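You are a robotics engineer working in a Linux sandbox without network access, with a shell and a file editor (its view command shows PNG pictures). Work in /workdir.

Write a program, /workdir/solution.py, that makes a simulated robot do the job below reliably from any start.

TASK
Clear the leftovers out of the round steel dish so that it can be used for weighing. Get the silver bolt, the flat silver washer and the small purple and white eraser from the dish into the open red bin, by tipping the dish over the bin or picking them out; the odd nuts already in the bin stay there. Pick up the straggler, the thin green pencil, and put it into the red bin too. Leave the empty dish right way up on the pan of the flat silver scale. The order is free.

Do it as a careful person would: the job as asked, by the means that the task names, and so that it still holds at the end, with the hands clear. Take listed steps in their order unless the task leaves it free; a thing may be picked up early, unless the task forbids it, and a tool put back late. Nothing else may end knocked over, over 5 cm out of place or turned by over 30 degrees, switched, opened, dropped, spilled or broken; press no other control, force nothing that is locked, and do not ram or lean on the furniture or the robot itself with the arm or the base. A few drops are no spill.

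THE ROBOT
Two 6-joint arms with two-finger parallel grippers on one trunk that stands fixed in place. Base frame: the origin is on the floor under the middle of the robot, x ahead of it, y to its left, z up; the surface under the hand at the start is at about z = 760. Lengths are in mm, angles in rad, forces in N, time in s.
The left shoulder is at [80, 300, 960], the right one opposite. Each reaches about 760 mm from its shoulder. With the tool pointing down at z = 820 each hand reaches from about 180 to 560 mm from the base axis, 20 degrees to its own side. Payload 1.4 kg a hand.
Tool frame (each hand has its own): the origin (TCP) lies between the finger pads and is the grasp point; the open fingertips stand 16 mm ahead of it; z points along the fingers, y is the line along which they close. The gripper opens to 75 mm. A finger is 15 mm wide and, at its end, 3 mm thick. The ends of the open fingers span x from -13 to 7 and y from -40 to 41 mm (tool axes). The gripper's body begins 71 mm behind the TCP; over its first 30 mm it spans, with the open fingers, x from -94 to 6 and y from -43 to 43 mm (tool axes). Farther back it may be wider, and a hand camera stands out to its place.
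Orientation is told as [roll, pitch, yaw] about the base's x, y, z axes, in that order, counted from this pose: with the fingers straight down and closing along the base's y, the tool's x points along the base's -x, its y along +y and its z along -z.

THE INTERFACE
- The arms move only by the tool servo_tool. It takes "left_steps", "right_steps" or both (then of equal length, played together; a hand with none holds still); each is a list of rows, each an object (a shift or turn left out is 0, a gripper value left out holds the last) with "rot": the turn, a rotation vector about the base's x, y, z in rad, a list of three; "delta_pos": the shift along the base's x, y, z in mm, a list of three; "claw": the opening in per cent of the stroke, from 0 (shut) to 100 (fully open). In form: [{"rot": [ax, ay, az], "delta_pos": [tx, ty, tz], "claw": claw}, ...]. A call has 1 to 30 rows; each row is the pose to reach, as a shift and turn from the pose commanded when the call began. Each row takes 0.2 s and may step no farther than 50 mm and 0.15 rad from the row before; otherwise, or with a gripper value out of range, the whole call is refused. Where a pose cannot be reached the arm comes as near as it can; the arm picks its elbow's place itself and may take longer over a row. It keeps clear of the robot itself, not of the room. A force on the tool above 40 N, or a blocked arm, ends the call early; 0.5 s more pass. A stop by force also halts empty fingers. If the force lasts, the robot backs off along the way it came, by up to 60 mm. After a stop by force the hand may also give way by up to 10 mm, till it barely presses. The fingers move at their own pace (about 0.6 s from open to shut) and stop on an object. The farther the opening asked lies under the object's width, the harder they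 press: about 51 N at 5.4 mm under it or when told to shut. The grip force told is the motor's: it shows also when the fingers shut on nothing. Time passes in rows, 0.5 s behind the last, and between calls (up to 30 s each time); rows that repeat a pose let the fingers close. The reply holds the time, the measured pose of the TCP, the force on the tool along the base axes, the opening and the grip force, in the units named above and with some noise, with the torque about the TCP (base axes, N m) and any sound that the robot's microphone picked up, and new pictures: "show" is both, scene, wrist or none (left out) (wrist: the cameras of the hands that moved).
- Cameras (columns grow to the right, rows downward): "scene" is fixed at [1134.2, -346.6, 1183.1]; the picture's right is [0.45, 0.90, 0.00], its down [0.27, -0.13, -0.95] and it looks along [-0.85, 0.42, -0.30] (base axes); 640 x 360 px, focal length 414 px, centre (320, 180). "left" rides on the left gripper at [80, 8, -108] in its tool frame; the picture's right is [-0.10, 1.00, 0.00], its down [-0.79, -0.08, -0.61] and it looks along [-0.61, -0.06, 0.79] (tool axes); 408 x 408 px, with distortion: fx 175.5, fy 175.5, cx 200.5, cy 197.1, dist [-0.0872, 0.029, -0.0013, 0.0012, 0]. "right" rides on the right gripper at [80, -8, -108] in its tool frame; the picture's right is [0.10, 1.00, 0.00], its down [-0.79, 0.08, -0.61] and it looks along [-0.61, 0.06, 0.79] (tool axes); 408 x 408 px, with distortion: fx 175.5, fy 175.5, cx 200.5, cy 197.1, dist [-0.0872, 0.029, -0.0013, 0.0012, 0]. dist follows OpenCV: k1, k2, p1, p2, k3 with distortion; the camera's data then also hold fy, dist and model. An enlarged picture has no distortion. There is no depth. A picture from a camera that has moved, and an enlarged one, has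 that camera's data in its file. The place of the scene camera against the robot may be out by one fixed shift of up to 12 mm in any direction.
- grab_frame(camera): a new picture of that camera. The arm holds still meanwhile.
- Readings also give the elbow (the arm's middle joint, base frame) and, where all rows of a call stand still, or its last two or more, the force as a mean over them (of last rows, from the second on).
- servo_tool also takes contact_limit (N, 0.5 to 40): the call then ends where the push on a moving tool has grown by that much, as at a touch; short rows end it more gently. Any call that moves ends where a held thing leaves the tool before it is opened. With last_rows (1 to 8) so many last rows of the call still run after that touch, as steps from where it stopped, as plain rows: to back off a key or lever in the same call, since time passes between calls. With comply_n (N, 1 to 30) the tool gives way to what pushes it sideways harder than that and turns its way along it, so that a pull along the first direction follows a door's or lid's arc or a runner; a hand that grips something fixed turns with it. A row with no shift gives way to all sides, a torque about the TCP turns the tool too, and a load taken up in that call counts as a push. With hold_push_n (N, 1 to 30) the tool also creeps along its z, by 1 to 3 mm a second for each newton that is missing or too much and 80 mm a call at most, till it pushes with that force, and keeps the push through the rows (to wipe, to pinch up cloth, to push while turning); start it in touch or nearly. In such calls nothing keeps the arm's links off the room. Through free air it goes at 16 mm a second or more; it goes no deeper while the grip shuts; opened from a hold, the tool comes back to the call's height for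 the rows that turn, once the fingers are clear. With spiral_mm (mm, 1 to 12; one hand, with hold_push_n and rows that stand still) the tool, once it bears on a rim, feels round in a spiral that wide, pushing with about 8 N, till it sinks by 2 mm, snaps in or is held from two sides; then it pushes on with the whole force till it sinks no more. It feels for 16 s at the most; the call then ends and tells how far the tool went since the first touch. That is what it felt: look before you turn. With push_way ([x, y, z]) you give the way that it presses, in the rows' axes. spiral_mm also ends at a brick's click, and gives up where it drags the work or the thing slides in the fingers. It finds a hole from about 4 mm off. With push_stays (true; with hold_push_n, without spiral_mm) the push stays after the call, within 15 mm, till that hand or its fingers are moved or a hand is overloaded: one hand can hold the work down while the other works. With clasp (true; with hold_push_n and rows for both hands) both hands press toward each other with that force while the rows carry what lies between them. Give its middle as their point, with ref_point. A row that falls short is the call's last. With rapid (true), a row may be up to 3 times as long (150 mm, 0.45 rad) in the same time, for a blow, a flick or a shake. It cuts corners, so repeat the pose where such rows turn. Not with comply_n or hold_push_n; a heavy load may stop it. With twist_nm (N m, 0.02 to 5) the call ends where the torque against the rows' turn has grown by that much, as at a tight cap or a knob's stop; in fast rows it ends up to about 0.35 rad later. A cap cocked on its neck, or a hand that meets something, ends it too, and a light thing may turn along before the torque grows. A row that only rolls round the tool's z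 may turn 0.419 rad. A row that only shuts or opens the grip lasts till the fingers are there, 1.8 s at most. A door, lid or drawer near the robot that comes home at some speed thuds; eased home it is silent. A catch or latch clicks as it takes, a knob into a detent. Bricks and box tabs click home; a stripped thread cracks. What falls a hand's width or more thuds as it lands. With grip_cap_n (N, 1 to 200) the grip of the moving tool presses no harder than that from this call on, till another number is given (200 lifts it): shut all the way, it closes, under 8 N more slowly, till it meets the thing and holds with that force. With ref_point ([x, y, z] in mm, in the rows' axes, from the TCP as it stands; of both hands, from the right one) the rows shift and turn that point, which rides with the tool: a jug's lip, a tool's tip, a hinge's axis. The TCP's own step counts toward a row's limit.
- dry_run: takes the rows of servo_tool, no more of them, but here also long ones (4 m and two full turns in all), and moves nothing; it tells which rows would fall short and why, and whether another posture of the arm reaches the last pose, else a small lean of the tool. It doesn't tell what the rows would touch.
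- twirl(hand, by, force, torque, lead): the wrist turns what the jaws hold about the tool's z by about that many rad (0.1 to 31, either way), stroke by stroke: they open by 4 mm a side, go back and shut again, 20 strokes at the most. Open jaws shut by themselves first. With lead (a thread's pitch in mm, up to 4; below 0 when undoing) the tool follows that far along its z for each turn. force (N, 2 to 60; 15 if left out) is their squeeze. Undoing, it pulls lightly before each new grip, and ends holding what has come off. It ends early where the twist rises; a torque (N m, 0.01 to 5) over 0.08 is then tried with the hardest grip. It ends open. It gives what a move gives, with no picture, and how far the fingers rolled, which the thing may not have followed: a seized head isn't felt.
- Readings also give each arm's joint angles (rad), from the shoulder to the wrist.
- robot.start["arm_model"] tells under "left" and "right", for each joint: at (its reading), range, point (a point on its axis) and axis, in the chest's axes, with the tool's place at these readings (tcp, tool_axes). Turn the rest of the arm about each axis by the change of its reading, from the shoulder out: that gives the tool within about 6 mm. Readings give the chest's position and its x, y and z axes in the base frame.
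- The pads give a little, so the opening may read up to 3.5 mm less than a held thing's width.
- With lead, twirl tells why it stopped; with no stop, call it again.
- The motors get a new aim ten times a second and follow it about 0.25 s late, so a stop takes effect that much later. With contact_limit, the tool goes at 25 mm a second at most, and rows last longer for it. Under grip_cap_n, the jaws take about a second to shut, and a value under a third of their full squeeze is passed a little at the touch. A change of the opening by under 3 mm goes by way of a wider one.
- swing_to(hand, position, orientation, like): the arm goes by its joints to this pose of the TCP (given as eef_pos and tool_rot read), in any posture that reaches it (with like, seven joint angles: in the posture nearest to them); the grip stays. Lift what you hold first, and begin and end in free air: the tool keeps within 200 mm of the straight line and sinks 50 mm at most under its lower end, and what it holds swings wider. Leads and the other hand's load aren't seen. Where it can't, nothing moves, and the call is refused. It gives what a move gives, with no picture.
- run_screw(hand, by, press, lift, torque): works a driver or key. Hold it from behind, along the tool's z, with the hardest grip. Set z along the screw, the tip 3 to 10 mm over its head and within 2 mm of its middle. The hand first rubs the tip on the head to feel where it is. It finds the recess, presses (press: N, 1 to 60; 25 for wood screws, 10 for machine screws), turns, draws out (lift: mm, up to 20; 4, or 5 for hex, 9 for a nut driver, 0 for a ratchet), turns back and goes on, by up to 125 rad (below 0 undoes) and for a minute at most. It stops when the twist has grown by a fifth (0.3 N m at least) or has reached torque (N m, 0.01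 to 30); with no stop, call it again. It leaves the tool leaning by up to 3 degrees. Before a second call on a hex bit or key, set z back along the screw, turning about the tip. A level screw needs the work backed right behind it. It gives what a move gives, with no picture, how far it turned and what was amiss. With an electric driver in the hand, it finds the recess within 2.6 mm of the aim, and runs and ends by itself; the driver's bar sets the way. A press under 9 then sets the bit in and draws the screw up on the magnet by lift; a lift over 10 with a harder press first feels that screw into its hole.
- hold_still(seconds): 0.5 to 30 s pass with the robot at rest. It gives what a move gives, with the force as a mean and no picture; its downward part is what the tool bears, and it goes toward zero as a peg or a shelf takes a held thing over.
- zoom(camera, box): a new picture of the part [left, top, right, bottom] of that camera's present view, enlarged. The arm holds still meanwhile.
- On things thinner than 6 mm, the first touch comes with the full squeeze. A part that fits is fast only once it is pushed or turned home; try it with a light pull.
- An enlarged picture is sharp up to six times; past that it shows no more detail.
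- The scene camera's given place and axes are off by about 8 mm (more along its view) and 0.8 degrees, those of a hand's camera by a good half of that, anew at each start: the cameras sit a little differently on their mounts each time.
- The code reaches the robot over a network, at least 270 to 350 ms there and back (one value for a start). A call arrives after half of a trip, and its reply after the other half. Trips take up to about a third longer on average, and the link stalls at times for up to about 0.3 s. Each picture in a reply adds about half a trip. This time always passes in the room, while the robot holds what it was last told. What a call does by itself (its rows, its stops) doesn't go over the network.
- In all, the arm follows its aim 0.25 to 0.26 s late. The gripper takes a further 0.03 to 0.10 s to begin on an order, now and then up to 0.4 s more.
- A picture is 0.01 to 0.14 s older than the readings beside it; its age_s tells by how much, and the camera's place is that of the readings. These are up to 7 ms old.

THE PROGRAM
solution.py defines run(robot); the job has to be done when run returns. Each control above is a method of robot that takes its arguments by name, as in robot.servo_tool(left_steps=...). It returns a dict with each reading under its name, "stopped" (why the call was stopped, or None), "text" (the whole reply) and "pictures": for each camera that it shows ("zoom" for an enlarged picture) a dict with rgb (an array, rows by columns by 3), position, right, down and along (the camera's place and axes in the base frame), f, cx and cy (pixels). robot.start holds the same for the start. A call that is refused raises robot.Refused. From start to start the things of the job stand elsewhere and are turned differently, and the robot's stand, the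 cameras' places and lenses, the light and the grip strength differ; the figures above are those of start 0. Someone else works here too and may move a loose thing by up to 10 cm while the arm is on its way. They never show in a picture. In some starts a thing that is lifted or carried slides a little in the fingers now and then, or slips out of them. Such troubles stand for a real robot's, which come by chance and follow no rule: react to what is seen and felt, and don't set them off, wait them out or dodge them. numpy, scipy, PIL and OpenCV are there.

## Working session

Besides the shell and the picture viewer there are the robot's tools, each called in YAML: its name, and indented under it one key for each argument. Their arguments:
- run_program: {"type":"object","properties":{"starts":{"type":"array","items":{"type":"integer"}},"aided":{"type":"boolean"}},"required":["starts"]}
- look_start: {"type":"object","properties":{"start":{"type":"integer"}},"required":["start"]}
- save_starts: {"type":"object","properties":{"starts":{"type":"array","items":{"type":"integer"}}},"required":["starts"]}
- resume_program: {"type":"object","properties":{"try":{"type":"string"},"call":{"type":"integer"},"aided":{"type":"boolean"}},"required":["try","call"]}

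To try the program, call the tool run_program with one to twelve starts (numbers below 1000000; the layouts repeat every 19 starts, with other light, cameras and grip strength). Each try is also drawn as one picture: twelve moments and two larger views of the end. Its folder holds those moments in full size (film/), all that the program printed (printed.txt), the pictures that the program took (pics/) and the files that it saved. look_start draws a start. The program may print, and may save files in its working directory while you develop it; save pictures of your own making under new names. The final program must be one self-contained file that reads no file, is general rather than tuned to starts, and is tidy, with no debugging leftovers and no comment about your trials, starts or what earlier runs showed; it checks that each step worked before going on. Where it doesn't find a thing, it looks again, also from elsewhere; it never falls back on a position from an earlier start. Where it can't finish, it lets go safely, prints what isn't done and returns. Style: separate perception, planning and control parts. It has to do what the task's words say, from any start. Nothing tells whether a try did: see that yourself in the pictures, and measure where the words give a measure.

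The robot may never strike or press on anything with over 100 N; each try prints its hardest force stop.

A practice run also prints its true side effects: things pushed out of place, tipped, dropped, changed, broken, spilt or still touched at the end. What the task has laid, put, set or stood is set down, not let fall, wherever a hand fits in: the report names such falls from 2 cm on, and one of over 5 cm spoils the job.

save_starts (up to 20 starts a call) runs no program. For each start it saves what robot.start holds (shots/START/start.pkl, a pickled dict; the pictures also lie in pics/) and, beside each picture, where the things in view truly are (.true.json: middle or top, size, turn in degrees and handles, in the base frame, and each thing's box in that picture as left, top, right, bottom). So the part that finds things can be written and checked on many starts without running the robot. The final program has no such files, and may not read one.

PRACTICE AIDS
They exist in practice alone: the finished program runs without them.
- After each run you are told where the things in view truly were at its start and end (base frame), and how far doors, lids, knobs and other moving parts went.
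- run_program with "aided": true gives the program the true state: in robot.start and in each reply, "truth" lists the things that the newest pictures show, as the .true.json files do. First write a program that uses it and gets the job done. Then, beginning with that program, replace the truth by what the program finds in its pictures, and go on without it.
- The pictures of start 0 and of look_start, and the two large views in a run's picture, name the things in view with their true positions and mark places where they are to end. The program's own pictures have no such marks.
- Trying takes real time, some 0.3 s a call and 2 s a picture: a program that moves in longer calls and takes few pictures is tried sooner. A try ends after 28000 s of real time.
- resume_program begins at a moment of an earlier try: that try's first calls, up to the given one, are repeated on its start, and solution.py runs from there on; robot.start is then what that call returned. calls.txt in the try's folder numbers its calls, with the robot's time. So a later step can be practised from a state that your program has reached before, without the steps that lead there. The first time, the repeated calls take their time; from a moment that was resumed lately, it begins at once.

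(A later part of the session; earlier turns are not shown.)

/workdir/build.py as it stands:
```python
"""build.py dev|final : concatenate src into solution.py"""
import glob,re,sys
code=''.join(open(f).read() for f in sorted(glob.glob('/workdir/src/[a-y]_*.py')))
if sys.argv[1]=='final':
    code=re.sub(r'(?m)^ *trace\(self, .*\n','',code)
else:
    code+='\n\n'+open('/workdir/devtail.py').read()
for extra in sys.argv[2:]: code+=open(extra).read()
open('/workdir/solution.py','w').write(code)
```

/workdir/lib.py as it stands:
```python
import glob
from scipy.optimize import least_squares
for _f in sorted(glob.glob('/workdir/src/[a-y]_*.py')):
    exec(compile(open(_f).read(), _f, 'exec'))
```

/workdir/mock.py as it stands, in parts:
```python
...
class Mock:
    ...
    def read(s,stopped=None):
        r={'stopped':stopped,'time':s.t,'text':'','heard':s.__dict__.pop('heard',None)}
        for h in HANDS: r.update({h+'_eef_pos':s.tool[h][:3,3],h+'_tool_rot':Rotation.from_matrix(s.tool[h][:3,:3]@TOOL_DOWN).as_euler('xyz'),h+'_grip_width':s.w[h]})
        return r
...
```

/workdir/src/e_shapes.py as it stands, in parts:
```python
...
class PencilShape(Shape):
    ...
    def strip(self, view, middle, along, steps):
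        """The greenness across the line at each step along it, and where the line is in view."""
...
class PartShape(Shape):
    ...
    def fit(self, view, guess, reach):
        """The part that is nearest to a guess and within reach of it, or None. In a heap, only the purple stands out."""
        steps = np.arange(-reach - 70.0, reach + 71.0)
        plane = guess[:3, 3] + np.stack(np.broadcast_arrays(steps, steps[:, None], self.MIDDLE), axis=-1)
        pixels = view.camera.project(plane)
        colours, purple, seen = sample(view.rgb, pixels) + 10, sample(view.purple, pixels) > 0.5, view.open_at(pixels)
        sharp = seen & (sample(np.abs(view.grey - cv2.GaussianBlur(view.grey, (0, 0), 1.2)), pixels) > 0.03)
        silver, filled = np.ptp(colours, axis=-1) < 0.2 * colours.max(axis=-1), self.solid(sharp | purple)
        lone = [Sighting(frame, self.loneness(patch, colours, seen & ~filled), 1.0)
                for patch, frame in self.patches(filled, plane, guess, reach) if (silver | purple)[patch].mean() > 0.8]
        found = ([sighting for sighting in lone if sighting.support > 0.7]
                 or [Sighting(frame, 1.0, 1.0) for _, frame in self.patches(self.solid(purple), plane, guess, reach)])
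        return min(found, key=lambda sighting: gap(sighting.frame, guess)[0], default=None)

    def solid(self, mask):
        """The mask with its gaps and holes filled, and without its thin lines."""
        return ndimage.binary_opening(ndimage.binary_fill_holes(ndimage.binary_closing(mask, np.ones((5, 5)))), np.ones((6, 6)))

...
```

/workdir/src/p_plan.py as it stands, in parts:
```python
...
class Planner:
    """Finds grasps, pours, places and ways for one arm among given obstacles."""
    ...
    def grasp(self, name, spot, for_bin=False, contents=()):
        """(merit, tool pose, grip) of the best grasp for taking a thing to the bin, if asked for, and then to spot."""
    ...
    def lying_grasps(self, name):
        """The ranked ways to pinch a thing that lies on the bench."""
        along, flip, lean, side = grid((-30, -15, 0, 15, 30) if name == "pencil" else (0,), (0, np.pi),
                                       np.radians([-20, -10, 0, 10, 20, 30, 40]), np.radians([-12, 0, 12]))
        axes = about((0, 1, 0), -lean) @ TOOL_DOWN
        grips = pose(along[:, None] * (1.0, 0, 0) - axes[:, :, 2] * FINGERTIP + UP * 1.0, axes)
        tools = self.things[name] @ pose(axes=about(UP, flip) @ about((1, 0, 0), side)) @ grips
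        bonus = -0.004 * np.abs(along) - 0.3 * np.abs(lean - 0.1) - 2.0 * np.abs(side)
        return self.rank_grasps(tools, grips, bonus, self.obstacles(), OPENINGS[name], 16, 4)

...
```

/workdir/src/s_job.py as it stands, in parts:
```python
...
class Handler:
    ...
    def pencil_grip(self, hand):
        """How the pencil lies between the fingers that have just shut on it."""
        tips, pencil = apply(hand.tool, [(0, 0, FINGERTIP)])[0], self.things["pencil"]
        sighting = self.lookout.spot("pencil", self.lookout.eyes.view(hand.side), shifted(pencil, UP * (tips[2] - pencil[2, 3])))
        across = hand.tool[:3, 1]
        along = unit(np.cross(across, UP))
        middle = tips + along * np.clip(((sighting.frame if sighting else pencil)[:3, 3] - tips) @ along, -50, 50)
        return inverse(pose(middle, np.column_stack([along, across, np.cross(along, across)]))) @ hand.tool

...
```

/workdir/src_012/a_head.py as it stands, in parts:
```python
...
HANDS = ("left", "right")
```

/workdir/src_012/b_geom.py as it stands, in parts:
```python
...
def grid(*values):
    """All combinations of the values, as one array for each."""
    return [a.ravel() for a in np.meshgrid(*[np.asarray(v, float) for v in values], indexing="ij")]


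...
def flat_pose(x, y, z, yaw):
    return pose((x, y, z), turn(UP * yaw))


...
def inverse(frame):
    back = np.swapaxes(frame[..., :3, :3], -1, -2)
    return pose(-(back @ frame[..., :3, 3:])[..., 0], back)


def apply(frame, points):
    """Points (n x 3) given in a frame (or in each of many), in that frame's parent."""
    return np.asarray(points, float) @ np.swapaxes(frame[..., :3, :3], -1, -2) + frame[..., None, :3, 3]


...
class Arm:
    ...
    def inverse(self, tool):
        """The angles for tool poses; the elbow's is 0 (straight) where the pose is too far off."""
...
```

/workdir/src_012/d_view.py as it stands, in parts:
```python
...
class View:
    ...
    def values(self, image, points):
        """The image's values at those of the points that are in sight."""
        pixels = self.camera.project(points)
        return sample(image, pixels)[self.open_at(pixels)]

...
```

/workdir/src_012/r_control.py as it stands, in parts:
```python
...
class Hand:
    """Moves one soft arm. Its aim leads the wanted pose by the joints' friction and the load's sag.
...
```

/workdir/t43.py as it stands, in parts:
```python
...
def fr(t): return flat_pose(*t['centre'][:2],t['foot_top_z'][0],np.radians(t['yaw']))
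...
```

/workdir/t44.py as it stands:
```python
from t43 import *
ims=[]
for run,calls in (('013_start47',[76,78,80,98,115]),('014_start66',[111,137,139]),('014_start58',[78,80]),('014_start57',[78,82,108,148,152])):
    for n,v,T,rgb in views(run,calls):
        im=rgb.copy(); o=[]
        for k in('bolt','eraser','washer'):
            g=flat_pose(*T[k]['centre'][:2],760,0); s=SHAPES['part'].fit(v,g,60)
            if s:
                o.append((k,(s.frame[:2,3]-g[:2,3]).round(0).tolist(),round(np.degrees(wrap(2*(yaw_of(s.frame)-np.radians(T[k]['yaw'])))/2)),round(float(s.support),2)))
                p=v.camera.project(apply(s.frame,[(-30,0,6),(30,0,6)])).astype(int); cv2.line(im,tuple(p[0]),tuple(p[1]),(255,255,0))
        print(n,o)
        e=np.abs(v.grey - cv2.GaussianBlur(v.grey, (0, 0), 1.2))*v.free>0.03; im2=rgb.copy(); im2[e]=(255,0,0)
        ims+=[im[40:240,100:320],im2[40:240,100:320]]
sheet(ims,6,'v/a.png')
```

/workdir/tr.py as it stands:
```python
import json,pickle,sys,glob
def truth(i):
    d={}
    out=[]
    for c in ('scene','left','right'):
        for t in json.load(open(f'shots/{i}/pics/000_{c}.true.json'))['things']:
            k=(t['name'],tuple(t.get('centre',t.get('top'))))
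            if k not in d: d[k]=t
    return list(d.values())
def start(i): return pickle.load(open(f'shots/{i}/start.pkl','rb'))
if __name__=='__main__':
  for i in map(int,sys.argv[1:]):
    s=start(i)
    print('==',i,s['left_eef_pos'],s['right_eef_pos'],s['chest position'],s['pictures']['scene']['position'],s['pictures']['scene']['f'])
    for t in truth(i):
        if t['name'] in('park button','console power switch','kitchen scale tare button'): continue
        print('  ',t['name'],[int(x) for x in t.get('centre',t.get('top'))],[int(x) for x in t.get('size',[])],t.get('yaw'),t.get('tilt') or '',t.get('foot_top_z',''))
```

```bash
cd /workdir && python mock.py -v -e slipdish,movepencil 12 | tail -2 | cut -c1-400; grep -l "MOVED" runs/*/out.txt | wc -l; grep -h "MOVED" runs/00[5-9]*/out.txt runs/01*/out.txt | python -c "
import sys,re
for l in sys.stdin:
    m=re.findall(r'(\w+)\[(-?\d+), (-?\d+), (\d+)\] y(-?[\d.]+)',l)
    if len(m)==2:
        d=((int(m[0][1])-int(m[1][1]))**2+(int(m[0][2])-int(m[1][2]))**2)**.5
        if d>18: print(l.strip(),round(d))"
```

```text
{'dish': (array([ 516., -191.]), np.float64(158.0)), 'bin': (array([445., 364.]), np.float64(30.0)), 'scale': (array([ 500., -189.]), np.float64(-90.0)), 'pencil': (array([686., -15.]), np.float64(168.0))}
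12 FAIL 345s/12 [('fall dish 36', 1), ('the dish slipped out', 1), ("the pencil is out of the left hand's reach", 8), ('not done: the pencil is not in the bin', 1)]
25
!!! MOVED pencil[471, 322, 768] y62.0 t10 pencil[459, 303, 768] y55.0 t119 22
!!! MOVED pencil[488, 35, 764] y156.0 t0 pencil[550, 40, 764] y153.0 t0 62
!!! MOVED pencil[461, -25, 764] y8.0 t0 pencil[534, -6, 764] y8.0 t0 75
```

```bash
cd /workdir && cat > t47.py <<'E'
from lib import *
from tr import *
class LK: reading=start(12)
H={h:Hand(LK,h) for h in HANDS}
for y in (-60,0,60,120):
  for yaw in (0,45,90,135):
    o=[]
    for x in range(560,721,20):
        th={'pencil':flat_pose(x,y,760,np.radians(yaw))}
        m=[Planner(H[h].arm,th).grasp('pencil',np.array([520,111,760.]))[0] for h in HANDS]
        o.append('%5.1f'%max(m) if np.isfinite(max(m)) else '   - ')
    print('y%4d yaw%4d'%(y,yaw),*o)
print(' '*13,*['%5d'%x for x in range(560,721,20)])
print([[t['centre'][:2]+[t['yaw']] for t in truth(i) if t['name']=='pencil'][0] for i in range(19)])
E
python t47.py
```

```text
y -60 yaw   0  -0.2  -0.2  -0.2  -0.2  -0.2  -0.3  -0.7  -1.3    - 
y -60 yaw  45  -0.2  -0.2  -0.2  -0.2  -0.2  -0.3  -0.7  -1.4    - 
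y -60 yaw  90  -0.5  -0.6  -0.6  -1.2    -     -     -     -     - 
y -60 yaw 135  -0.2  -0.2  -0.3  -0.6  -1.2    -     -     -     - 
y   0 yaw   0  -0.2  -0.2  -0.2  -0.3  -0.7  -0.8    -     -     - 
y   0 yaw  45  -0.2  -0.2  -0.2  -0.2  -0.3  -0.7    -     -     - 
y   0 yaw  90  -0.5  -0.6  -0.9    -     -     -     -     -     - 
y   0 yaw 135  -0.1  -0.2  -0.2  -0.2  -0.3  -0.7    -     -     - 
y  60 yaw   0  -0.1  -0.1  -0.2  -0.2  -0.2  -0.3  -0.7  -1.3    - 
y  60 yaw  45  -0.2  -0.2  -0.3  -0.6  -1.2    -     -     -     - 
y  60 yaw  90  -0.5  -0.5  -0.6  -1.2    -     -     -     -     - 
y  60 yaw 135  -0.1  -0.1  -0.2  -0.2  -0.2  -0.3  -0.7  -1.4    - 
y 120 yaw   0  -0.1  -0.1  -0.1  -0.2  -0.2  -0.2  -0.3  -0.7  -1.3
y 120 yaw  45  -0.2  -0.3  -0.5  -0.6  -0.7    -     -     -     - 
y 120 yaw  90  -0.4  -0.5  -0.5  -0.9    -     -     -     -     - 
y 120 yaw 135  -0.1  -0.1  -0.1  -0.2  -0.2  -0.2  -0.5  -0.7    - 
                560   580   600   620   640   660   680   700   720
[[509.0, -26.0, 16.0], [426.0, 14.0, 159.0], [509.0, -41.0, 2.0], [529.0, -41.0, 8.0], [411.0, 75.0, 29.0], [497.0, -125.0, 159.0], [439.0, -48.0, -179.0], [377.0, 326.0, 48.0], [628.0, -86.0, -8.0], [488.0, 35.0, 156.0], [472.0, -27.0, -166.0], [457.0, -25.0, -177.0], [589.0, -2.0, 168.0], [357.0, -24.0, -32.0], [444.0, -33.0, -13.0], [461.0, -25.0, 8.0], [550.0, 42.0, 6.0], [509.0, -108.0, 166.0], [432.0, 24.0, -28.0]]
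```

```bash
cd /workdir && python - <<'E'
s=open('src/p_plan.py').read()
s=s.replace("grid((-30, -15, 0, 15, 30) if name","grid((-50, -30, -15, 0, 15, 30, 50) if name").replace("bonus = -0.004 * np.abs(along) - 0.3","bonus = -0.004 * np.abs(along) - 0.5 * (np.abs(along) > 30) - 0.3")
open('src/p_plan.py','w').write(s)
s=open('src/s_job.py').read()
s=s.replace("@ along, -50, 50)","@ along, -65, 65)")
open('src/s_job.py','w').write(s)
E
(./pm.sh slippencil,swingdish,movedish 0 18; ./pm.sh movebin,movescale,stuck 19 37) 2>&1 | cut -c1-230 | sed "s/'//g; s/the //g"
```

```text
0 ok 264s/16 [(fall pencil 36, 1), (pencil slipped out, 1), (dish has moved, 1)]
2 ok 251s/11 [(fall pencil 36, 1), (pencil slipped out, 1)]
4 ok 249s/28 [(fall pencil 36, 1), (pencil slipped out, 1), (dish has moved, 1)]
6 ok 269s/15 [(fall pencil 36, 1), (pencil slipped out, 1), (dish has moved, 1)]
8 ok 368s/14 [(dish has moved, 1), (fall pencil 36, 1), (pencil slipped out, 1)]
10 ok 279s/35 [(fall pencil 36, 1), (pencil slipped out, 1), (dish has moved, 1)]
12 ok 278s/28 [(fall pencil 36, 1), (pencil slipped out, 1), (fall pencil 17, 1)]
14 ok 288s/41 [(fall pencil 36, 1), (pencil slipped out, 1), (dish has moved, 1), (fall pencil 17, 1)]
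16 ok 339s/40 [(dish has moved, 1), (fall pencil 36, 1), (pencil slipped out, 1), (fall pencil 17, 1)]
18 ok 269s/21 [(fall pencil 36, 1), (pencil slipped out, 1), (dish has moved, 1)]
1 ok 256s/18 [(fall pencil 36, 1), (pencil slipped out, 1), (dish has moved, 1)]
3 ok 265s/14 [(fall pencil 36, 1), (pencil slipped out, 1), (dish has moved, 1)]
5 ok 240s/10 [(fall pencil 36, 1), (pencil slipped out, 1)]
7 ok 261s/26 [(fall pencil 36, 1), (pencil slipped out, 1), (dish has moved, 1)]
9 ok 233s/21 [(fall pencil 36, 1), (pencil slipped out, 1), (fall pencil 17, 1), (dish has moved, 1)]
11 ok 265s/16 [(fall pencil 36, 1), (pencil slipped out, 1), (dish has moved, 1)]
13 ok 234s/30 [(fall pencil 36, 1), (pencil slipped out, 1), (dish has moved, 1)]
15 ok 213s/28 [(fall pencil 36, 1), (pencil slipped out, 1), (fall pencil 17, 1), (dish has moved, 1)]
17 ok 346s/29 [(dish has moved, 1), (fall pencil 36, 1), (pencil slipped out, 1), (fall pencil 17, 1)]
19 ok 334s/15 [(something still shows in dish, 1)]
21 ok 405s/13 [(something still shows in dish, 1)]
23 ok 338s/20 [(something still shows in dish, 1)]
25 ok 401s/16 [(something still shows in dish, 1)]
27 ok 501s/18 [(something still shows in dish, 1)]
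29 ok 334s/16 [(unreachable, 3), (fall pencil 28, 1), (something still shows in dish, 1)]
31 ok 425s/29 [(something still shows in dish, 1)]
33 ok 360s/18 [(fall pencil 17, 1), (something still shows in dish, 1)]
35 ok 412s/27 [(something still shows in dish, 1), (fall pencil 17, 1)]
37 ok 319s/15 [(something still shows in dish, 1)]
20 ok 324s/16 [(something still shows in dish, 1)]
22 ok 441s/15 [(left hand cannot set dish down there, 1), (something still shows in dish, 1)]
24 ok 432s/17 [(something still shows in dish, 1)]
26 ok 321s/21 [(something still shows in dish, 1)]
28 ok 365s/18 [(fall pencil 17, 1), (something still shows in dish, 1)]
30 ok 361s/14 [(something still shows in dish, 1)]
32 ok 342s/21 [(something still shows in dish, 1)]
34 ok 351s/20 [(something still shows in dish, 1)]
36 ok 519s/28 [(something still shows in dish, 1), (fall pencil 17, 1)]
```

```bash
cd /workdir && rm -rf src_015 && cp -r src src_015 && python build.py dev && python -c "import solution"
```

```text
(no output)
```

run_program:
  starts: [43,50,52,54,55,59,62,65]
  aided: true

```text
start 43: the program ran to its end; ended at 271 s after 109 calls; force stops 0; side effects: none; picture: runs/015_start43/film.png
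truly, at the start (base frame, mm): bolt middle [555.0, 33.0, 783.0], turned -90.0 degrees; parts bin middle [459.0, 374.0, 822.0], turned -153.0 degrees; eraser middle [487.0, 33.0, 780.0], turned -90.0 degrees; washer middle [523.0, 33.0, 775.0], turned -90.0 degrees; pencil middle [497.0, -125.0, 764.0], turned 159.0 degrees; steel parts dish middle [520.0, 33.0, 781.0], turned -90.0 degrees; kitchen scale pan top [518.0, -267.0, 778.0], turned -90.0 degrees; kitchen scale tare button middle [414.0, -322.0, 779.0], slid to -0.0 (shut 0.0, open 2.0); kitchen scale middle [500.0, -267.0, 769.0], turned -90.0 degrees; marker pen middle [665.0, 173.0, 769.0], turned -82.0 degrees; run button middle [708.0, -552.0, 814.0], slid to -0.0 (shut 0.0, open 4.0); square peg middle [815.0, -292.0, 797.0], turned -85.0 degrees; park button middle [708.0, -604.0, 814.0], slid to -0.0 (shut 0.0, open 4.0); square peg middle [823.0, -222.0, 797.0], turned -92.0 degrees; joint selector middle [775.0, -528.0, 821.0], turned to -67.5 degrees (shut -68.0, open 68.0); marker pen middle [715.0, 163.0, 769.0], turned -94.0 degrees
truly, at the end (base frame, mm): bolt middle [498.0, 311.0, 775.0], turned -145.0 degrees; parts bin middle [459.0, 374.0, 822.0], turned -153.0 degrees; eraser middle [520.0, 293.0, 776.0], turned -153.0 degrees; washer middle [451.0, 366.0, 765.0], turned 58.0 degrees; pencil middle [488.0, 359.0, 771.0], turned 125.0 degrees; steel parts dish middle [522.0, -266.0, 799.0], turned 170.0 degrees; kitchen scale pan top [518.0, -267.0, 778.0], turned -90.0 degrees; nut middle [407.0, 409.0, 768.0], turned -15.0 degrees; nut middle [435.0, 427.0, 768.0], turned -11.0 degrees; nut middle [421.0, 373.0, 768.0], turned -16.0 degrees; nut middle [465.0, 437.0, 768.0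], turned -17.0 degrees; nut middle [450.0, 391.0, 768.0], turned -34.0 degrees; kitchen scale tare button middle [414.0, -322.0, 779.0], slid to -0.0 (shut 0.0, open 2.0); nut middle [480.0, 408.0, 768.0], turned -46.0 degrees; nut middle [505.0, 373.0, 768.0], turned -47.0 degrees; kitchen scale middle [500.0, -267.0, 769.0], turned -90.0 degrees
truly, parts that move: kitchen scale tare button slides from 0 (shut) to 2 (open) mm: -0 at the start, -0 to -0 on the way, -0 at the end; run button slides from 0 (shut) to 4 (open) mm: -0 at the start, -0 to -0 on the way, -0 at the end; park button slides from 0 (shut) to 4 (open) mm: -0 at the start, -0 to -0 on the way, -0 at the end; joint selector turns from -68 (shut) to 68 (open) degrees: -67.5 at the start, -67.5 to -67.5 on the way, -67.5 at the end; servo button slides from 0 (shut) to 4 (open) mm: -0 at the start, -0 to -0 on the way, -0 at the end; rig speed dial turns from -50 (shut) to 50 (open) degrees: -50 at the start, -50 to -50 on the way, -50 at the end; rig power switch turns from 0 (shut) to 90 (open) degrees: 0 at the start, 0 to 0 on the way, 0 at the end; jog minus button slides from 0 (shut) to 4 (open) mm: -0 at the start, -0 to -0 on the way, -0 at the end

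start 50: the program ran to its end; ended at 352 s after 147 calls; force stops 0; side effects: none; picture: runs/015_start50/film.png
truly, at the start (base frame, mm): bolt middle [555.0, 111.0, 783.0], turned -90.0 degrees; parts bin middle [445.0, 364.0, 822.0], turned 30.0 degrees; eraser middle [487.0, 111.0, 780.0], turned -90.0 degrees; washer middle [523.0, 111.0, 775.0], turned -90.0 degrees; pencil middle [589.0, -2.0, 764.0], turned 168.0 degrees; steel parts dish middle [520.0, 111.0, 781.0], turned -90.0 degrees; kitchen scale pan top [518.0, -189.0, 778.0], turned -90.0 degrees; kitchen scale tare button middle [414.0, -244.0, 779.0], slid to -0.0 (shut 0.0, open 2.0); kitchen scale middle [500.0, -189.0, 769.0], turned -90.0 degrees; marker pen middle [665.0, 251.0, 769.0], turned -82.0 degrees; run button middle [708.0, -552.0, 814.0], slid to -0.0 (shut 0.0, open 4.0); marker pen middle [715.0, 241.0, 769.0], turned -94.0 degrees; square peg middle [815.0, -214.0, 797.0], turned -85.0 degrees; park button middle [708.0, -604.0, 814.0], slid to -0.0 (shut 0.0, open 4.0); joint selector middle [775.0, -528.0, 821.0], turned to -67.5 degrees (shut -68.0, open 68.0)
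truly, at the end (base frame, mm): bolt middle [431.0, 414.0, 770.0], turned -2.0 degrees; parts bin middle [445.0, 364.0, 822.0], turned 30.0 degrees; eraser middle [363.0, 385.0, 776.0], turned 117.0 degrees; washer middle [389.0, 372.0, 765.0], turned -168.0 degrees; pencil middle [462.0, 385.0, 775.0], turned -71.0 degrees; steel parts dish middle [525.0, -192.0, 799.0], turned -171.0 degrees; kitchen scale pan top [518.0, -189.0, 778.0], turned -90.0 degrees; nut middle [406.0, 359.0, 768.0], turned 128.0 degrees; nut middle [426.0, 329.0, 768.0], turned 137.0 degrees; nut middle [453.0, 346.0, 768.0], turned 150.0 degrees; nut middle [482.0, 368.0, 768.0], turned 168.0 degrees; nut middle [443.0, 301.0, 768.0], turned 167.0 degrees; kitchen scale tare button middle [414.0, -244.0, 779.0], slid to -0.0 (shut 0.0, open 2.0); nut middle [473.0, 312.0, 768.0], turned 172.0 degrees; nut middle [499.0, 332.0, 768.0], turned 168.0 degrees
truly, parts that move: kitchen scale tare button slides from 0 (shut) to 2 (open) mm: -0 at the start, -0 to -0 on the way, -0 at the end; run button slides from 0 (shut) to 4 (open) mm: -0 at the start, -0 to -0 on the way, -0 at the end; park button slides from 0 (shut) to 4 (open) mm: -0 at the start, -0 to -0 on the way, -0 at the end; joint selector turns from -68 (shut) to 68 (open) degrees: -67.5 at the start, -67.5 to -67.5 on the way, -67.5 at the end; servo button slides from 0 (shut) to 4 (open) mm: -0 at the start, -0 to -0 on the way, -0 at the end; console power switch turns from 0 (shut) to 90 (open) degrees: 0 at the start, 0 to 0 on the way, 0 at the end; upright button slides from 0 (shut) to 4 (open) mm: -0 at the start, -0 to -0 on the way, -0 at the end; rig speed dial turns from -50 (shut) to 50 (open) degrees: -50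 at the start, -50 to -50 on the way, -50 at the end
setback: the pencil has moved

start 52: the program ran to its end; ended at 305 s after 124 calls; force stops 0; side effects: none; picture: runs/015_start52/film.png
truly, at the start (base frame, mm): bolt middle [555.0, 92.0, 783.0], turned -90.0 degrees; parts bin middle [477.0, 434.0, 822.0], turned 166.0 degrees; eraser middle [487.0, 92.0, 780.0], turned -90.0 degrees; washer middle [523.0, 92.0, 775.0], turned -90.0 degrees; pencil middle [444.0, -33.0, 764.0], turned -13.0 degrees; steel parts dish middle [520.0, 92.0, 781.0], turned -90.0 degrees; kitchen scale pan top [518.0, -208.0, 778.0], turned -90.0 degrees; kitchen scale tare button middle [414.0, -263.0, 779.0], slid to -0.0 (shut 0.0, open 2.0); kitchen scale middle [500.0, -208.0, 769.0], turned -90.0 degrees; marker pen middle [665.0, 232.0, 769.0], turned -82.0 degrees; square peg middle [815.0, -233.0, 797.0], turned -85.0 degrees; marker pen middle [715.0, 222.0, 769.0], turned -94.0 degrees; park button middle [708.0, -604.0, 814.0], slid to -0.0 (shut 0.0, open 4.0)
truly, at the end (base frame, mm): bolt middle [485.0, 389.0, 770.0], turned 41.0 degrees; parts bin middle [477.0, 434.0, 822.0], turned 166.0 degrees; eraser middle [506.0, 373.0, 770.0], turned -134.0 degrees; washer middle [481.0, 438.0, 770.0], turned -122.0 degrees; pencil middle [460.0, 451.0, 773.0], turned 48.0 degrees; steel parts dish middle [521.0, -203.0, 799.0], turned 179.0 degrees; kitchen scale pan top [518.0, -208.0, 778.0], turned -90.0 degrees; nut middle [448.0, 457.0, 768.0], turned -57.0 degrees; nut middle [461.0, 494.0, 768.0], turned -57.0 degrees; nut middle [483.0, 453.0, 768.0], turned -74.0 degrees; nut middle [494.0, 491.0, 768.0], turned -52.0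 degrees; nut middle [499.0, 427.0, 768.0], turned -33.0 degrees; kitchen scale tare button middle [414.0, -263.0, 779.0], slid to -0.0 (shut 0.0, open 2.0); nut middle [515.0, 445.0, 768.0], turned -88.0 degrees; nut middle [523.0, 478.0, 768.0], turned -58.0 degrees
truly, parts that move: kitchen scale tare button slides from 0 (shut) to 2 (open) mm: -0 at the start, -0 to -0 on the way, -0 at the end; park button slides from 0 (shut) to 4 (open) mm: -0 at the start, -0 to -0 on the way, -0 at the end; flywheel guard turns from 0 (shut) to 92 (open) degrees: -0 at the start, -0 to -0 on the way, -0 at the end; flywheel turns from 0 (shut) to 360 (open) degrees: 0 at the start, 0 to 0 on the way, 0 at the end; rig speed dial turns from -50 (shut) to 50 (open) degrees: -50 at the start, -50 to -50 on the way, -50 at the end; rig power switch turns from 0 (shut) to 90 (open) degrees: 0 at the start, 0 to 0 on the way, 0 at the end; console power switch turns from 0 (shut) to 90 (open) degrees: 0 at the start, 0 to 0 on the way, 0 at the end; joint selector turns from -68 (shut) to 68 (open) degrees: -67.5 at the start, -67.5 to -67.5 on the way, -67.5 at the end

start 54: the program ran to its end; ended at 284 s after 109 calls; force stops 0; side effects: none; picture: runs/015_start54/film.png
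truly, at the start (base frame, mm): bolt middle [555.0, 164.0, 783.0], turned -90.0 degrees; parts bin middle [484.0, 479.0, 822.0], turned 147.0 degrees; eraser middle [487.0, 164.0, 780.0], turned -90.0 degrees; washer middle [523.0, 164.0, 775.0], turned -90.0 degrees; pencil middle [550.0, 42.0, 764.0], turned 6.0 degrees; steel parts dish middle [520.0, 164.0, 781.0], turned -90.0 degrees; kitchen scale pan top [518.0, -136.0, 778.0], turned -90.0 degrees; kitchen scale tare button middle [414.0, -191.0, 779.0], slid to -0.0 (shut 0.0, open 2.0); kitchen scale middle [500.0, -136.0, 769.0], turned -90.0 degrees; nut middle [524.0, 478.0, 768.0], turned -106.0 degrees; nut middle [496.0, 495.0, 768.0], turned -93.0 degrees; nut middle [463.0, 510.0, 768.0], turned -75.0 degrees; nut middle [541.0, 506.0, 768.0], turned -76.0 degrees; nut middle [517.0, 527.0, 768.0], turned -70.0 degrees; nut middle [488.0, 542.0, 768.0], turned -75.0 degrees; marker pen middle [665.0, 304.0, 769.0], turned -82.0 degrees
truly, at the end (base frame, mm): bolt middle [417.0, 475.0, 772.0], turned -138.0 degrees; parts bin middle [484.0, 479.0, 822.0], turned 147.0 degrees; eraser middle [454.0, 539.0, 770.0], turned 56.0 degrees; washer middle [485.0, 517.0, 765.0], turned -32.0 degrees; pencil middle [494.0, 489.0, 776.0], turned 59.0 degrees; steel parts dish middle [516.0, -134.0, 799.0], turned 153.0 degrees; nut middle [466.0, 508.0, 768.0], turned -76.0 degrees; nut middle [488.0, 542.0, 768.0], turned -75.0 degrees; nut middle [496.0, 494.0, 768.0], turned -93.0 degrees; nut middle [499.0, 442.0, 768.0], turned -110.0 degrees; nut middle [518.0, 528.0, 768.0], turned -70.0 degrees; nut middle [524.0, 478.0, 768.0], turned -106.0 degrees; nut middle [541.0, 506.0, 768.0], turned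 -76.0 degrees; kitchen scale tare button middle [414.0, -191.0, 779.0], slid to -0.0 (shut 0.0, open 2.0)
truly, parts that move: kitchen scale tare button slides from 0 (shut) to 2 (open) mm: -0 at the start, -0 to -0 on the way, -0 at the end; rig speed dial turns from -50 (shut) to 50 (open) degrees: -50 at the start, -50 to -50 on the way, -50 at the end; flywheel guard turns from 0 (shut) to 92 (open) degrees: -0 at the start, -0 to -0 on the way, -0 at the end; rig power switch turns from 0 (shut) to 90 (open) degrees: 0 at the start, 0 to 0 on the way, 0 at the end; run button slides from 0 (shut) to 4 (open) mm: -0 at the start, -0 to -0 on the way, -0 at the end; console power switch turns from 0 (shut) to 90 (open) degrees: 0 at the start, 0 to 0 on the way, 0 at the end; servo button slides from 0 (shut) to 4 (open) mm: -0 at the start, -0 to -0 on the way, -0 at the end; upright button slides from 0 (shut) to 4 (open) mm: -0 at the start, -0 to -0 on the way, -0 at the end

start 55: the program ran to its end; ended at 397 s after 159 calls; force stops 0; side effects: none; picture: runs/015_start55/film.png
truly, at the start (base frame, mm): bolt middle [549.0, 10.0, 783.0], turned -90.0 degrees; parts bin middle [416.0, 260.0, 822.0], turned 34.0 degrees; eraser middle [481.0, 10.0, 780.0], turned -90.0 degrees; washer middle [517.0, 10.0, 775.0], turned -90.0 degrees; pencil middle [509.0, -108.0, 764.0], turned 166.0 degrees; steel parts dish middle [514.0, 10.0, 781.0], turned -90.0 degrees; kitchen scale pan top [512.0, -290.0, 778.0], turned -90.0 degrees; kitchen scale tare button middle [408.0, -345.0, 779.0], slid to -0.0 (shut 0.0, open 2.0); nut middle [376.0, 260.0, 768.0], turned 137.0 degrees; nut middle [426.0, 243.0, 768.0], turned 155.0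 degrees; nut middle [453.0, 267.0, 768.0], turned 172.0 degrees; nut middle [399.0, 224.0, 768.0], turned 141.0 degrees; kitchen scale middle [494.0, -290.0, 769.0], turned -90.0 degrees; nut middle [472.0, 233.0, 768.0], turned 172.0 degrees; nut middle [448.0, 211.0, 768.0], turned 177.0 degrees; nut middle [419.0, 197.0, 768.0], turned 171.0 degrees
truly, at the end (base frame, mm): bolt middle [329.0, 302.0, 773.0], turned 98.0 degrees; parts bin middle [416.0, 260.0, 822.0], turned 34.0 degrees; eraser middle [359.0, 301.0, 770.0], turned -84.0 degrees; washer middle [411.0, 358.0, 765.0], turned -172.0 degrees; pencil middle [436.0, 259.0, 768.0], turned 127.0 degrees; steel parts dish middle [514.0, -292.0, 799.0], turned 167.0 degrees; kitchen scale pan top [512.0, -290.0, 778.0], turned -90.0 degrees; kitchen scale tare button middle [408.0, -345.0, 779.0], slid to -0.0 (shut 0.0, open 2.0); nut middle [377.0, 256.0, 768.0], turned 139.0 degrees; nut middle [399.0, 224.0, 768.0], turned 141.0 degrees; nut middle [426.0, 243.0, 768.0], turned 155.0 degrees; nut middle [453.0, 267.0, 768.0], turned 172.0 degrees; kitchen scale middle [494.0, -290.0, 769.0], turned -90.0 degrees; nut middle [419.0, 197.0, 768.0], turned 171.0 degrees; nut middle [472.0, 233.0, 768.0], turned 172.0 degrees; nut middle [449.0, 210.0, 768.0], turned 177.0 degrees
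truly, parts that move: kitchen scale tare button slides from 0 (shut) to 2 (open) mm: -0 at the start, -0 to -0 on the way, -0 at the end; run button slides from 0 (shut) to 4 (open) mm: -0 at the start, -0 to -0 on the way, -0 at the end; joint selector turns from -68 (shut) to 68 (open) degrees: -67.5 at the start, -67.5 to -67.5 on the way, -67.5 at the end; park button slides from 0 (shut) to 4 (open) mm: -0 at the start, -0 to -0 on the way, -0 at the end; jog minus button slides from 0 (shut) to 4 (open) mm: -0 at the start, -0 to -0 on the way, -0 at the end; servo button slides from 0 (shut) to 4 (open) mm: -0 at the start, -0 to -0 on the way, -0 at the end; upright button slides from 0 (shut) to 4 (open) mm: -0 at the start, -0 to -0 on the way, -0 at the end; console power switch turns from 0 (shut) to 90 (open) degrees: 0 at the start, 0 to 0 on the way, 0 at the end

start 59: the program ran to its end; ended at 312 s after 133 calls; force stops 0; side effects: none; picture: runs/015_start59/film.png
truly, at the start (base frame, mm): bolt middle [594.0, 60.0, 783.0], turned -90.0 degrees; parts bin middle [448.0, 322.0, 822.0], turned -25.0 degrees; eraser middle [526.0, 60.0, 780.0], turned -90.0 degrees; washer middle [562.0, 60.0, 775.0], turned -90.0 degrees; pencil middle [509.0, -41.0, 764.0], turned 2.0 degrees; steel parts dish middle [559.0, 60.0, 781.0], turned -90.0 degrees; kitchen scale pan top [557.0, -240.0, 778.0], turned -90.0 degrees; nut middle [395.0, 287.0, 768.0], turned 112.0 degrees; kitchen scale tare button middle [453.0, -295.0, 779.0], slid to -0.0 (shut 0.0, open 2.0); nut middle [422.0, 269.0, 768.0], turned 118.0 degrees; nut middle [439.0, 305.0, 768.0], turned 95.0 degrees; nut middle [453.0, 260.0, 768.0], turned 113.0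 degrees; nut middle [473.0, 294.0, 768.0], turned 113.0 degrees; kitchen scale middle [539.0, -240.0, 769.0], turned -90.0 degrees; marker pen middle [704.0, 200.0, 769.0], turned -82.0 degrees; servo button middle [708.0, -450.0, 814.0], slid to -0.0 (shut 0.0, open 4.0)
truly, at the end (base frame, mm): bolt middle [404.0, 338.0, 773.0], turned -105.0 degrees; parts bin middle [447.0, 322.0, 822.0], turned -25.0 degrees; eraser middle [489.0, 387.0, 770.0], turned -133.0 degrees; washer middle [448.0, 340.0, 765.0], turned -19.0 degrees; pencil middle [452.0, 310.0, 775.0], turned 44.0 degrees; steel parts dish middle [555.0, -240.0, 799.0], turned -166.0 degrees; kitchen scale pan top [557.0, -240.0, 778.0], turned -90.0 degrees; nut middle [427.0, 355.0, 768.0], turned 91.0 degrees; nut middle [395.0, 287.0, 768.0], turned 112.0 degrees; nut middle [421.0, 296.0, 768.0], turned 112.0 degrees; nut middle [439.0, 306.0, 768.0], turned 95.0 degrees; nut middle [422.0, 270.0, 768.0], turned 117.0 degrees; kitchen scale tare button middle [453.0, -295.0, 779.0], slid to -0.0 (shut 0.0, open 2.0); nut middle [473.0, 294.0, 768.0], turned 113.0 degrees; nut middle [453.0, 260.0, 768.0], turned 113.0 degrees
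truly, parts that move: kitchen scale tare button slides from 0 (shut) to 2 (open) mm: -0 at the start, -0 to -0 on the way, -0 at the end; servo button slides from 0 (shut) to 4 (open) mm: -0 at the start, -0 to -0 on the way, -0 at the end; upright button slides from 0 (shut) to 4 (open) mm: -0 at the start, -0 to -0 on the way, -0 at the end; console power switch turns from 0 (shut) to 90 (open) degrees: 0 at the start, 0 to 0 on the way, 0 at the end; run button slides from 0 (shut) to 4 (open) mm: -0 at the start, -0 to -0 on the way, -0 at the end; joint selector turns from -68 (shut) to 68 (open) degrees: -67.5 at the start, -67.5 to -67.5 on the way, -67.5 at the end; park button slides from 0 (shut) to 4 (open) mm: -0 at the start, -0 to -0 on the way, -0 at the end

start 62: the program ran to its end; ended at 267 s after 111 calls; force stops 0; side effects: none; picture: runs/015_start62/film.png
truly, at the start (base frame, mm): bolt middle [555.0, 33.0, 783.0], turned -90.0 degrees; parts bin middle [459.0, 374.0, 822.0], turned -153.0 degrees; eraser middle [487.0, 33.0, 780.0], turned -90.0 degrees; washer middle [523.0, 33.0, 775.0], turned -90.0 degrees; pencil middle [497.0, -125.0, 764.0], turned 159.0 degrees; steel parts dish middle [520.0, 33.0, 781.0], turned -90.0 degrees; kitchen scale pan top [518.0, -267.0, 778.0], turned -90.0 degrees; kitchen scale tare button middle [414.0, -322.0, 779.0], slid to -0.0 (shut 0.0, open 2.0); kitchen scale middle [500.0, -267.0, 769.0], turned -90.0 degrees; servo button middle [708.0, -450.0, 814.0], slid to -0.0 (shut 0.0, open 4.0); marker pen middle [665.0, 173.0, 769.0], turned -82.0 degrees; square peg middle [815.0, -292.0, 797.0], turned -85.0 degrees; park button middle [708.0, -604.0, 814.0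], slid to -0.0 (shut 0.0, open 4.0); square peg middle [823.0, -222.0, 797.0], turned -92.0 degrees; marker pen middle [715.0, 163.0, 769.0], turned -94.0 degrees
truly, at the end (base frame, mm): bolt middle [458.0, 330.0, 772.0], turned 101.0 degrees; parts bin middle [459.0, 374.0, 822.0], turned -153.0 degrees; eraser middle [436.0, 292.0, 770.0], turned -65.0 degrees; washer middle [416.0, 337.0, 765.0], turned -33.0 degrees; pencil middle [471.0, 388.0, 768.0], turned 120.0 degrees; steel parts dish middle [526.0, -263.0, 799.0], turned 174.0 degrees; kitchen scale pan top [518.0, -267.0, 778.0], turned -90.0 degrees; nut middle [407.0, 409.0, 768.0], turned -15.0 degrees; nut middle [434.0, 427.0, 768.0], turned -10.0 degrees; nut middle [422.0, 372.0, 768.0], turned -16.0 degrees; nut middle [465.0, 437.0, 768.0], turned -16.0 degrees; kitchen scale tare button middle [414.0, -322.0, 779.0], slid to -0.0 (shut 0.0, open 2.0); nut middle [452.0, 392.0, 768.0], turned -33.0 degrees; nut middle [480.0, 408.0, 768.0], turned -47.0 degrees; nut middle [501.0, 369.0, 768.0], turned -52.0 degrees; kitchen scale middle [500.0, -267.0, 769.0], turned -90.0 degrees
truly, parts that move: kitchen scale tare button slides from 0 (shut) to 2 (open) mm: -0 at the start, -0 to -0 on the way, -0 at the end; servo button slides from 0 (shut) to 4 (open) mm: -0 at the start, -0 to -0 on the way, -0 at the end; park button slides from 0 (shut) to 4 (open) mm: -0 at the start, -0 to -0 on the way, -0 at the end; rig speed dial turns from -50 (shut) to 50 (open) degrees: -50 at the start, -50 to -50 on the way, -50 at the end; rig power switch turns from 0 (shut) to 90 (open) degrees: 0 at the start, 0 to 0 on the way, 0 at the end; upright button slides from 0 (shut) to 4 (open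) mm: -0 at the start, -0 to -0 on the way, -0 at the end; console power switch turns from 0 (shut) to 90 (open) degrees: 0 at the start, 0 to 0 on the way, 0 at the end; joint selector turns from -68 (shut) to 68 (open) degrees: -67.5 at the start, -67.5 to -67.5 on the way, -67.5 at the end

start 65: the program ran to its end; ended at 379 s after 152 calls; force stops 0; side effects: none; picture: runs/015_start65/film.png
truly, at the start (base frame, mm): bolt middle [571.0, 60.0, 783.0], turned -90.0 degrees; parts bin middle [501.0, 291.0, 822.0], turned -147.0 degrees; eraser middle [503.0, 60.0, 780.0], turned -90.0 degrees; washer middle [539.0, 60.0, 775.0], turned -90.0 degrees; pencil middle [628.0, -86.0, 764.0], turned -8.0 degrees; steel parts dish middle [536.0, 60.0, 781.0], turned -90.0 degrees; kitchen scale pan top [534.0, -240.0, 778.0], turned -90.0 degrees; kitchen scale tare button middle [430.0, -295.0, 779.0], slid to -0.0 (shut 0.0, open 2.0); nut middle [470.0, 341.0, 768.0], turned -4.0 degrees; nut middle [492.0, 308.0, 768.0], turned -26.0 degrees; nut middle [499.0, 354.0, 768.0], turned -10.0 degrees; nut middle [518.0, 327.0, 768.0], turned -40.0 degrees; kitchen scale middle [516.0, -240.0, 769.0], turned -90.0 degrees; nut middle [542.0, 290.0, 768.0], turned -44.0 degrees; marker pen middle [681.0, 200.0, 769.0], turned -82.0 degrees; marker pen middle [731.0, 190.0, 769.0], turned -94.0 degrees
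truly, at the end (base frame, mm): bolt middle [518.0, 255.0, 772.0], turned -139.0 degrees; parts bin middle [501.0, 291.0, 822.0], turned -147.0 degrees; eraser middle [579.0, 267.0, 775.0], turned 109.0 degrees; washer middle [556.0, 247.0, 765.0], turned -70.0 degrees; pencil middle [518.0, 280.0, 779.0], turned -58.0 degrees; steel parts dish middle [538.0, -242.0, 799.0], turned 156.0 degrees; kitchen scale pan top [534.0, -240.0, 778.0], turned -90.0 degrees; nut middle [445.0, 319.0, 768.0], turned -9.0 degrees; kitchen scale tare button middle [430.0, -295.0, 779.0], slid to -0.0 (shut 0.0, open 2.0); nut middle [470.0, 341.0, 768.0], turned -4.0 degrees; nut middle [499.0, 354.0, 768.0], turned -10.0 degrees; nut middle [464.0, 284.0, 768.0], turned -9.0 degrees; nut middle [492.0, 308.0, 768.0], turned -26.0 degrees; nut middle [518.0, 327.0, 768.0], turned -40.0 degrees; nut middle [541.0, 290.0, 768.0], turned -44.0 degrees; kitchen scale middle [516.0, -240.0, 769.0], turned -90.0 degrees
truly, parts that move: kitchen scale tare button slides from 0 (shut) to 2 (open) mm: -0 at the start, -0 to -0 on the way, -0 at the end; upright button slides from 0 (shut) to 4 (open) mm: -0 at the start, -0 to -0 on the way, -0 at the end; run button slides from 0 (shut) to 4 (open) mm: -0 at the start, -0 to -0 on the way, -0 at the end; console power switch turns from 0 (shut) to 90 (open) degrees: 0 at the start, 0 to 0 on the way, 0 at the end; park button slides from 0 (shut) to 4 (open) mm: -0 at the start, -0 to -0 on the way, -0 at the end; joint selector turns from -68 (shut) to 68 (open) degrees: -67.5 at the start, -67.5 to -67.5 on the way, -67.5 at the end; servo button slides from 0 (shut) to 4 (open) mm: -0 at the start, -0 to -0 on the way, -0 at the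 end
```

```bash
cd /workdir && ls runs/015_start50; cat > t48.py <<'E'
from t43 import *
for run in sys.argv[1:]:
    T={}
    for _,_,r in L(run): T.update({t['name']:t for t in r.get('truth',[])})
    B=fr(T['parts bin']); o={k:apply(inverse(B),[T[k]['centre']])[0].round().astype(int).tolist() for k in('bolt','eraser','washer','pencil')}
    print(run,o,all(abs(x)<70 and abs(y)<113 and z<40 for x,y,z in o.values()))
E
python t48.py $(ls runs | grep '^015_'); for s in 43 50 52 54 55 59 62 65; do echo "== $s" $(grep "leads\|spot part\|off pan\|contents\|in bin\|SETB\|STOP\|thud\|met\|shut" runs/015_start$s/out.txt | cut -c11-60 | tr '\n' ';' | sed 's/  */ /g'); done
```

```text
calls.txt
film
film.png
log.pkl
out.txt
pics
printed.txt
solution.py
views.pkl
015_start43 {'bolt': [-6, 74, 15], 'eraser': [-18, 100, 16], 'washer': [11, 3, 5], 'pencil': [-19, 27, 11]} True
015_start50 {'bolt': [13, 50, 10], 'eraser': [-61, 59, 16], 'washer': [-44, 35, 5], 'pencil': [25, 10, 15]} True
015_start52 {'bolt': [-19, 42, 10], 'eraser': [-43, 52, 10], 'washer': [-3, -5, 10], 'pencil': [21, -12, 13]} True
015_start54 {'bolt': [54, 40, 12], 'eraser': [58, -34, 10], 'washer': [20, -32, 5], 'pencil': [-3, -14, 16]} True
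015_start55 {'bolt': [-49, 83, 13], 'eraser': [-24, 66, 10], 'washer': [51, 84, 5], 'pencil': [16, -12, 8]} True
015_start59 {'bolt': [-46, -4, 13], 'eraser': [11, 77, 10], 'washer': [-7, 17, 5], 'pencil': [10, -9, 15]} True
015_start62 {'bolt': [21, 39, 12], 'eraser': [58, 63, 10], 'washer': [55, 13, 5], 'pencil': [-17, -7, 8]} True
015_start65 {'bolt': [5, 39, 12], 'eraser': [-52, 63, 15], 'washer': [-22, 67, 5], 'pencil': [-8, 18, 19]} True
== 43 shut pencil 5.3;met -0.53;in bin pencil 120;contents 2313;shut dish 4.8;.3 heard: thud;.8 heard: thud;met -10.1;contents 0;shut dish 2.6;met 0.62;contents 146;off pan 3.95;leads [];spot part ;in bin eraser 176;
== 50 contents 2404;shut dish 3.8;.0 heard: thud, thud;met 2.28;contents 0;shut dish 2.7;met 2.98;contents 290;contents 0;off pan 7.35;SETBACK the pencil has moved;shut pencil 6.1;met -3.58;in bin pencil 104;contents 0;off pan 7.68;leads [[641.39 -15.2 760. ]];spot part ;spot part ;in bin eraser 101;
== 52 shut pencil 5.5;met -1.51;in bin pencil 128;contents 1976;shut dish 2.9;.9 heard: thud, thud;met 14.88;contents 0;shut dish 3.9;met 6.2;contents 238;contents 0;off pan 6.69;leads [[340.93 -36.25 760. ]];spot part ;spot part ;in bin eraser 220;
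== 54 contents 1506;shut dish 5.6;.2 heard: thud, thud, thud;met 5.35;contents 0;off pan 5.27;shut pencil 5.4;met -1.53;in bin pencil 38;contents 214;contents 0;off pan 4.66;leads [[633.34 59.02 760. ]];spot part ;spot part ;in bin eraser 196;
== 55 contents 2030;shut dish 5.1;9 heard: thud, thud, thud;met -3.14;contents 0;shut dish 2.7;met -0.21;contents 238;contents 0;off pan 5.5;shut pencil 6.1;met 3.38;shut pencil 6.2;met 0.5;in bin pencil 42;contents 0;off pan 3.57;leads [[ 600.77 -4.84 760. ];spot part ;spot part ;spot part ;spot part ;in bin eraser 174;
== 59 shut pencil 6.1;met 5.61;in bin pencil 107;contents 2137;shut dish 5.1;.6 heard: thud;.9 heard: thud;met -17.43;contents 0;shut dish 3.2;met -0.24;contents 204;contents 0;off pan 0.91;leads [[636.16 86.15 760. ]];spot part ;spot part ;in bin eraser 187;
== 62 shut pencil 5.7;met 1.12;in bin pencil 102;contents 2326;shut dish 6.1;.0 heard: thud;.5 heard: thud, thud;met 1.9;contents 0;shut dish 2.4;met 0.45;contents 157;off pan 8.8;leads [];spot part ;in bin eraser 0;in bin eraser 0;in bin eraser 84;
== 65 contents 1626;shut dish 5.3;2 heard: thud;.6 heard: thud, thud;met 14.36;contents 0;shut dish 2.7;met 0.91;contents 157;off pan 4.16;shut pencil 5.4;met 12.35;shut pencil 5.3;met 11.71;in bin pencil 107;contents 0;off pan 4.71;leads [[687.77 -67.19 760. ]];spot part ;spot part ;in bin eraser 117;
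```

```bash
cd /workdir && python t45.py $(ls runs | grep '^01[125]_') && python -c "
import cv2; im=cv2.imread('v/a.png'); cv2.imwrite('v/a.png',im)"
```

```text
267 12
```

View /workdir/v/a.png

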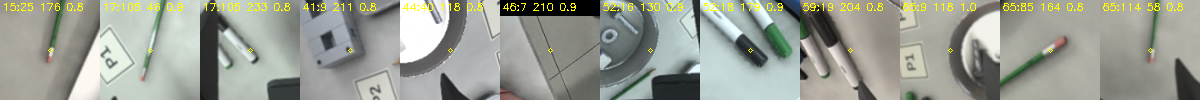

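```bash
cd /workdir && python - <<'E'
s=open('src/e_shapes.py').read()
old='''        silver, filled = np.ptp(colours, axis=-1) < 0.2 * colours.max(axis=-1), self.solid(sharp | purple)
'''
new='''        bright, filled = colours.max(axis=-1), self.solid(sharp | purple)
        silver = (np.ptp(colours, axis=-1) < 0.2 * bright) & (bright > 0.4 * np.median(bright[seen] if seen.any() else bright))
'''
assert old in s
s=s.replace(old,new)
open('src/e_shapes.py','w').write(s)
E
python t44.py | cut -c1-150; python t45.py $(ls runs | grep '^01[125]_'); python build.py final; wc solution.py; python -m pyflakes solution.py 2>&1 | head; cat > lint.py <<'E'
import ast,re,collections
src=open('solution.py').read(); t=ast.parse(src)
words=collections.Counter(re.findall(r'[A-Za-z_]\w*',src))
for n in ast.walk(t):
    if isinstance(n,(ast.FunctionDef,ast.ClassDef)) and words[n.name]<2: print('unused def',n.name)
    if isinstance(n,ast.Attribute) and isinstance(n.ctx,ast.Store) and words[n.attr]<2: print('unused attr',n.attr)
    if isinstance(n,ast.Name) and isinstance(n.ctx,ast.Store) and words[n.id]<2 and n.id!='_': print('unused name',n.id)
    if isinstance(n,ast.FunctionDef):
        st={x.id for x in ast.walk(n) if isinstance(x,ast.Name) and isinstance(x.ctx,ast.Store)}|{a.arg for a in n.args.args}
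        ld={x.id for x in ast.walk(n) if isinstance(x,ast.Name) and isinstance(x.ctx,ast.Load)}
        u=st-ld-{'_','self','cls'}
        if u: print(n.name,'unused',u)
print('max line',max(map(len,src.splitlines())),'trace' in src,'truth' in src,'open(' in src)
E
python lint.py
```

```text
76 [('bolt', [1.0, -6.0], -3, 0.93), ('eraser', [7.0, -8.0], 0, 0.98)]
78 [('bolt', [3.0, -2.0], -3, 0.95), ('eraser', [-0.0, -1.0], 1, 0.85)]
80 [('bolt', [4.0, -7.0], -4, 0.87), ('eraser', [-3.0, -1.0], 2, 0.83)]
98 [('bolt', [24.0, 11.0], 24, 0.82), ('eraser', [-9.0, -11.0], -3, 0.82)]
115 [('bolt', [13.0, 1.0], 6, 0.86), ('eraser', [-10.0, -2.0], 9, 0.86)]
111 [('bolt', [1.0, 1.0], 29, 0.84), ('eraser', [12.0, -22.0], 30, 0.84), ('washer', [-8.0, 19.0], -35, 0.84)]
137 [('washer', [5.0, -7.0], 37, 1.0)]
139 [('washer', [5.0, -3.0], 37, 1.0)]
78 [('bolt', [16.0, -12.0], 26, 1.0), ('eraser', [-11.0, 6.0], 0, 1.0), ('washer', [-16.0, 32.0], -89, 1.0)]
80 [('bolt', [19.0, -12.0], 27, 1.0), ('eraser', [-8.0, 6.0], 1, 1.0), ('washer', [-13.0, 32.0], -88, 1.0)]
78 [('bolt', [-1.0, 4.0], 0, 0.94), ('eraser', [6.0, 3.0], -2, 1.0), ('washer', [4.0, 7.0], -48, 0.93)]
82 [('bolt', [-2.0, 3.0], -4, 0.91), ('eraser', [-9.0, 3.0], 1, 0.89), ('washer', [-2.0, 7.0], -48, 0.98)]
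108 [('eraser', [-8.0, 6.0], 24, 1.0), ('washer', [-9.0, 2.0], -48, 1.0)]
148 [('eraser', [5.0, 2.0], -2, 1.0)]
152 [('eraser', [-10.0, 5.0], 0, 1.0)]
267 12
  1992  12286 104934 solution.py
python3.13: No module named pyflakes
showing unused {'view', 'frame'}
guesses unused {'high', 'low'}
unused name DISH_FLOOR_RADIUS
max line 141 False False False
```

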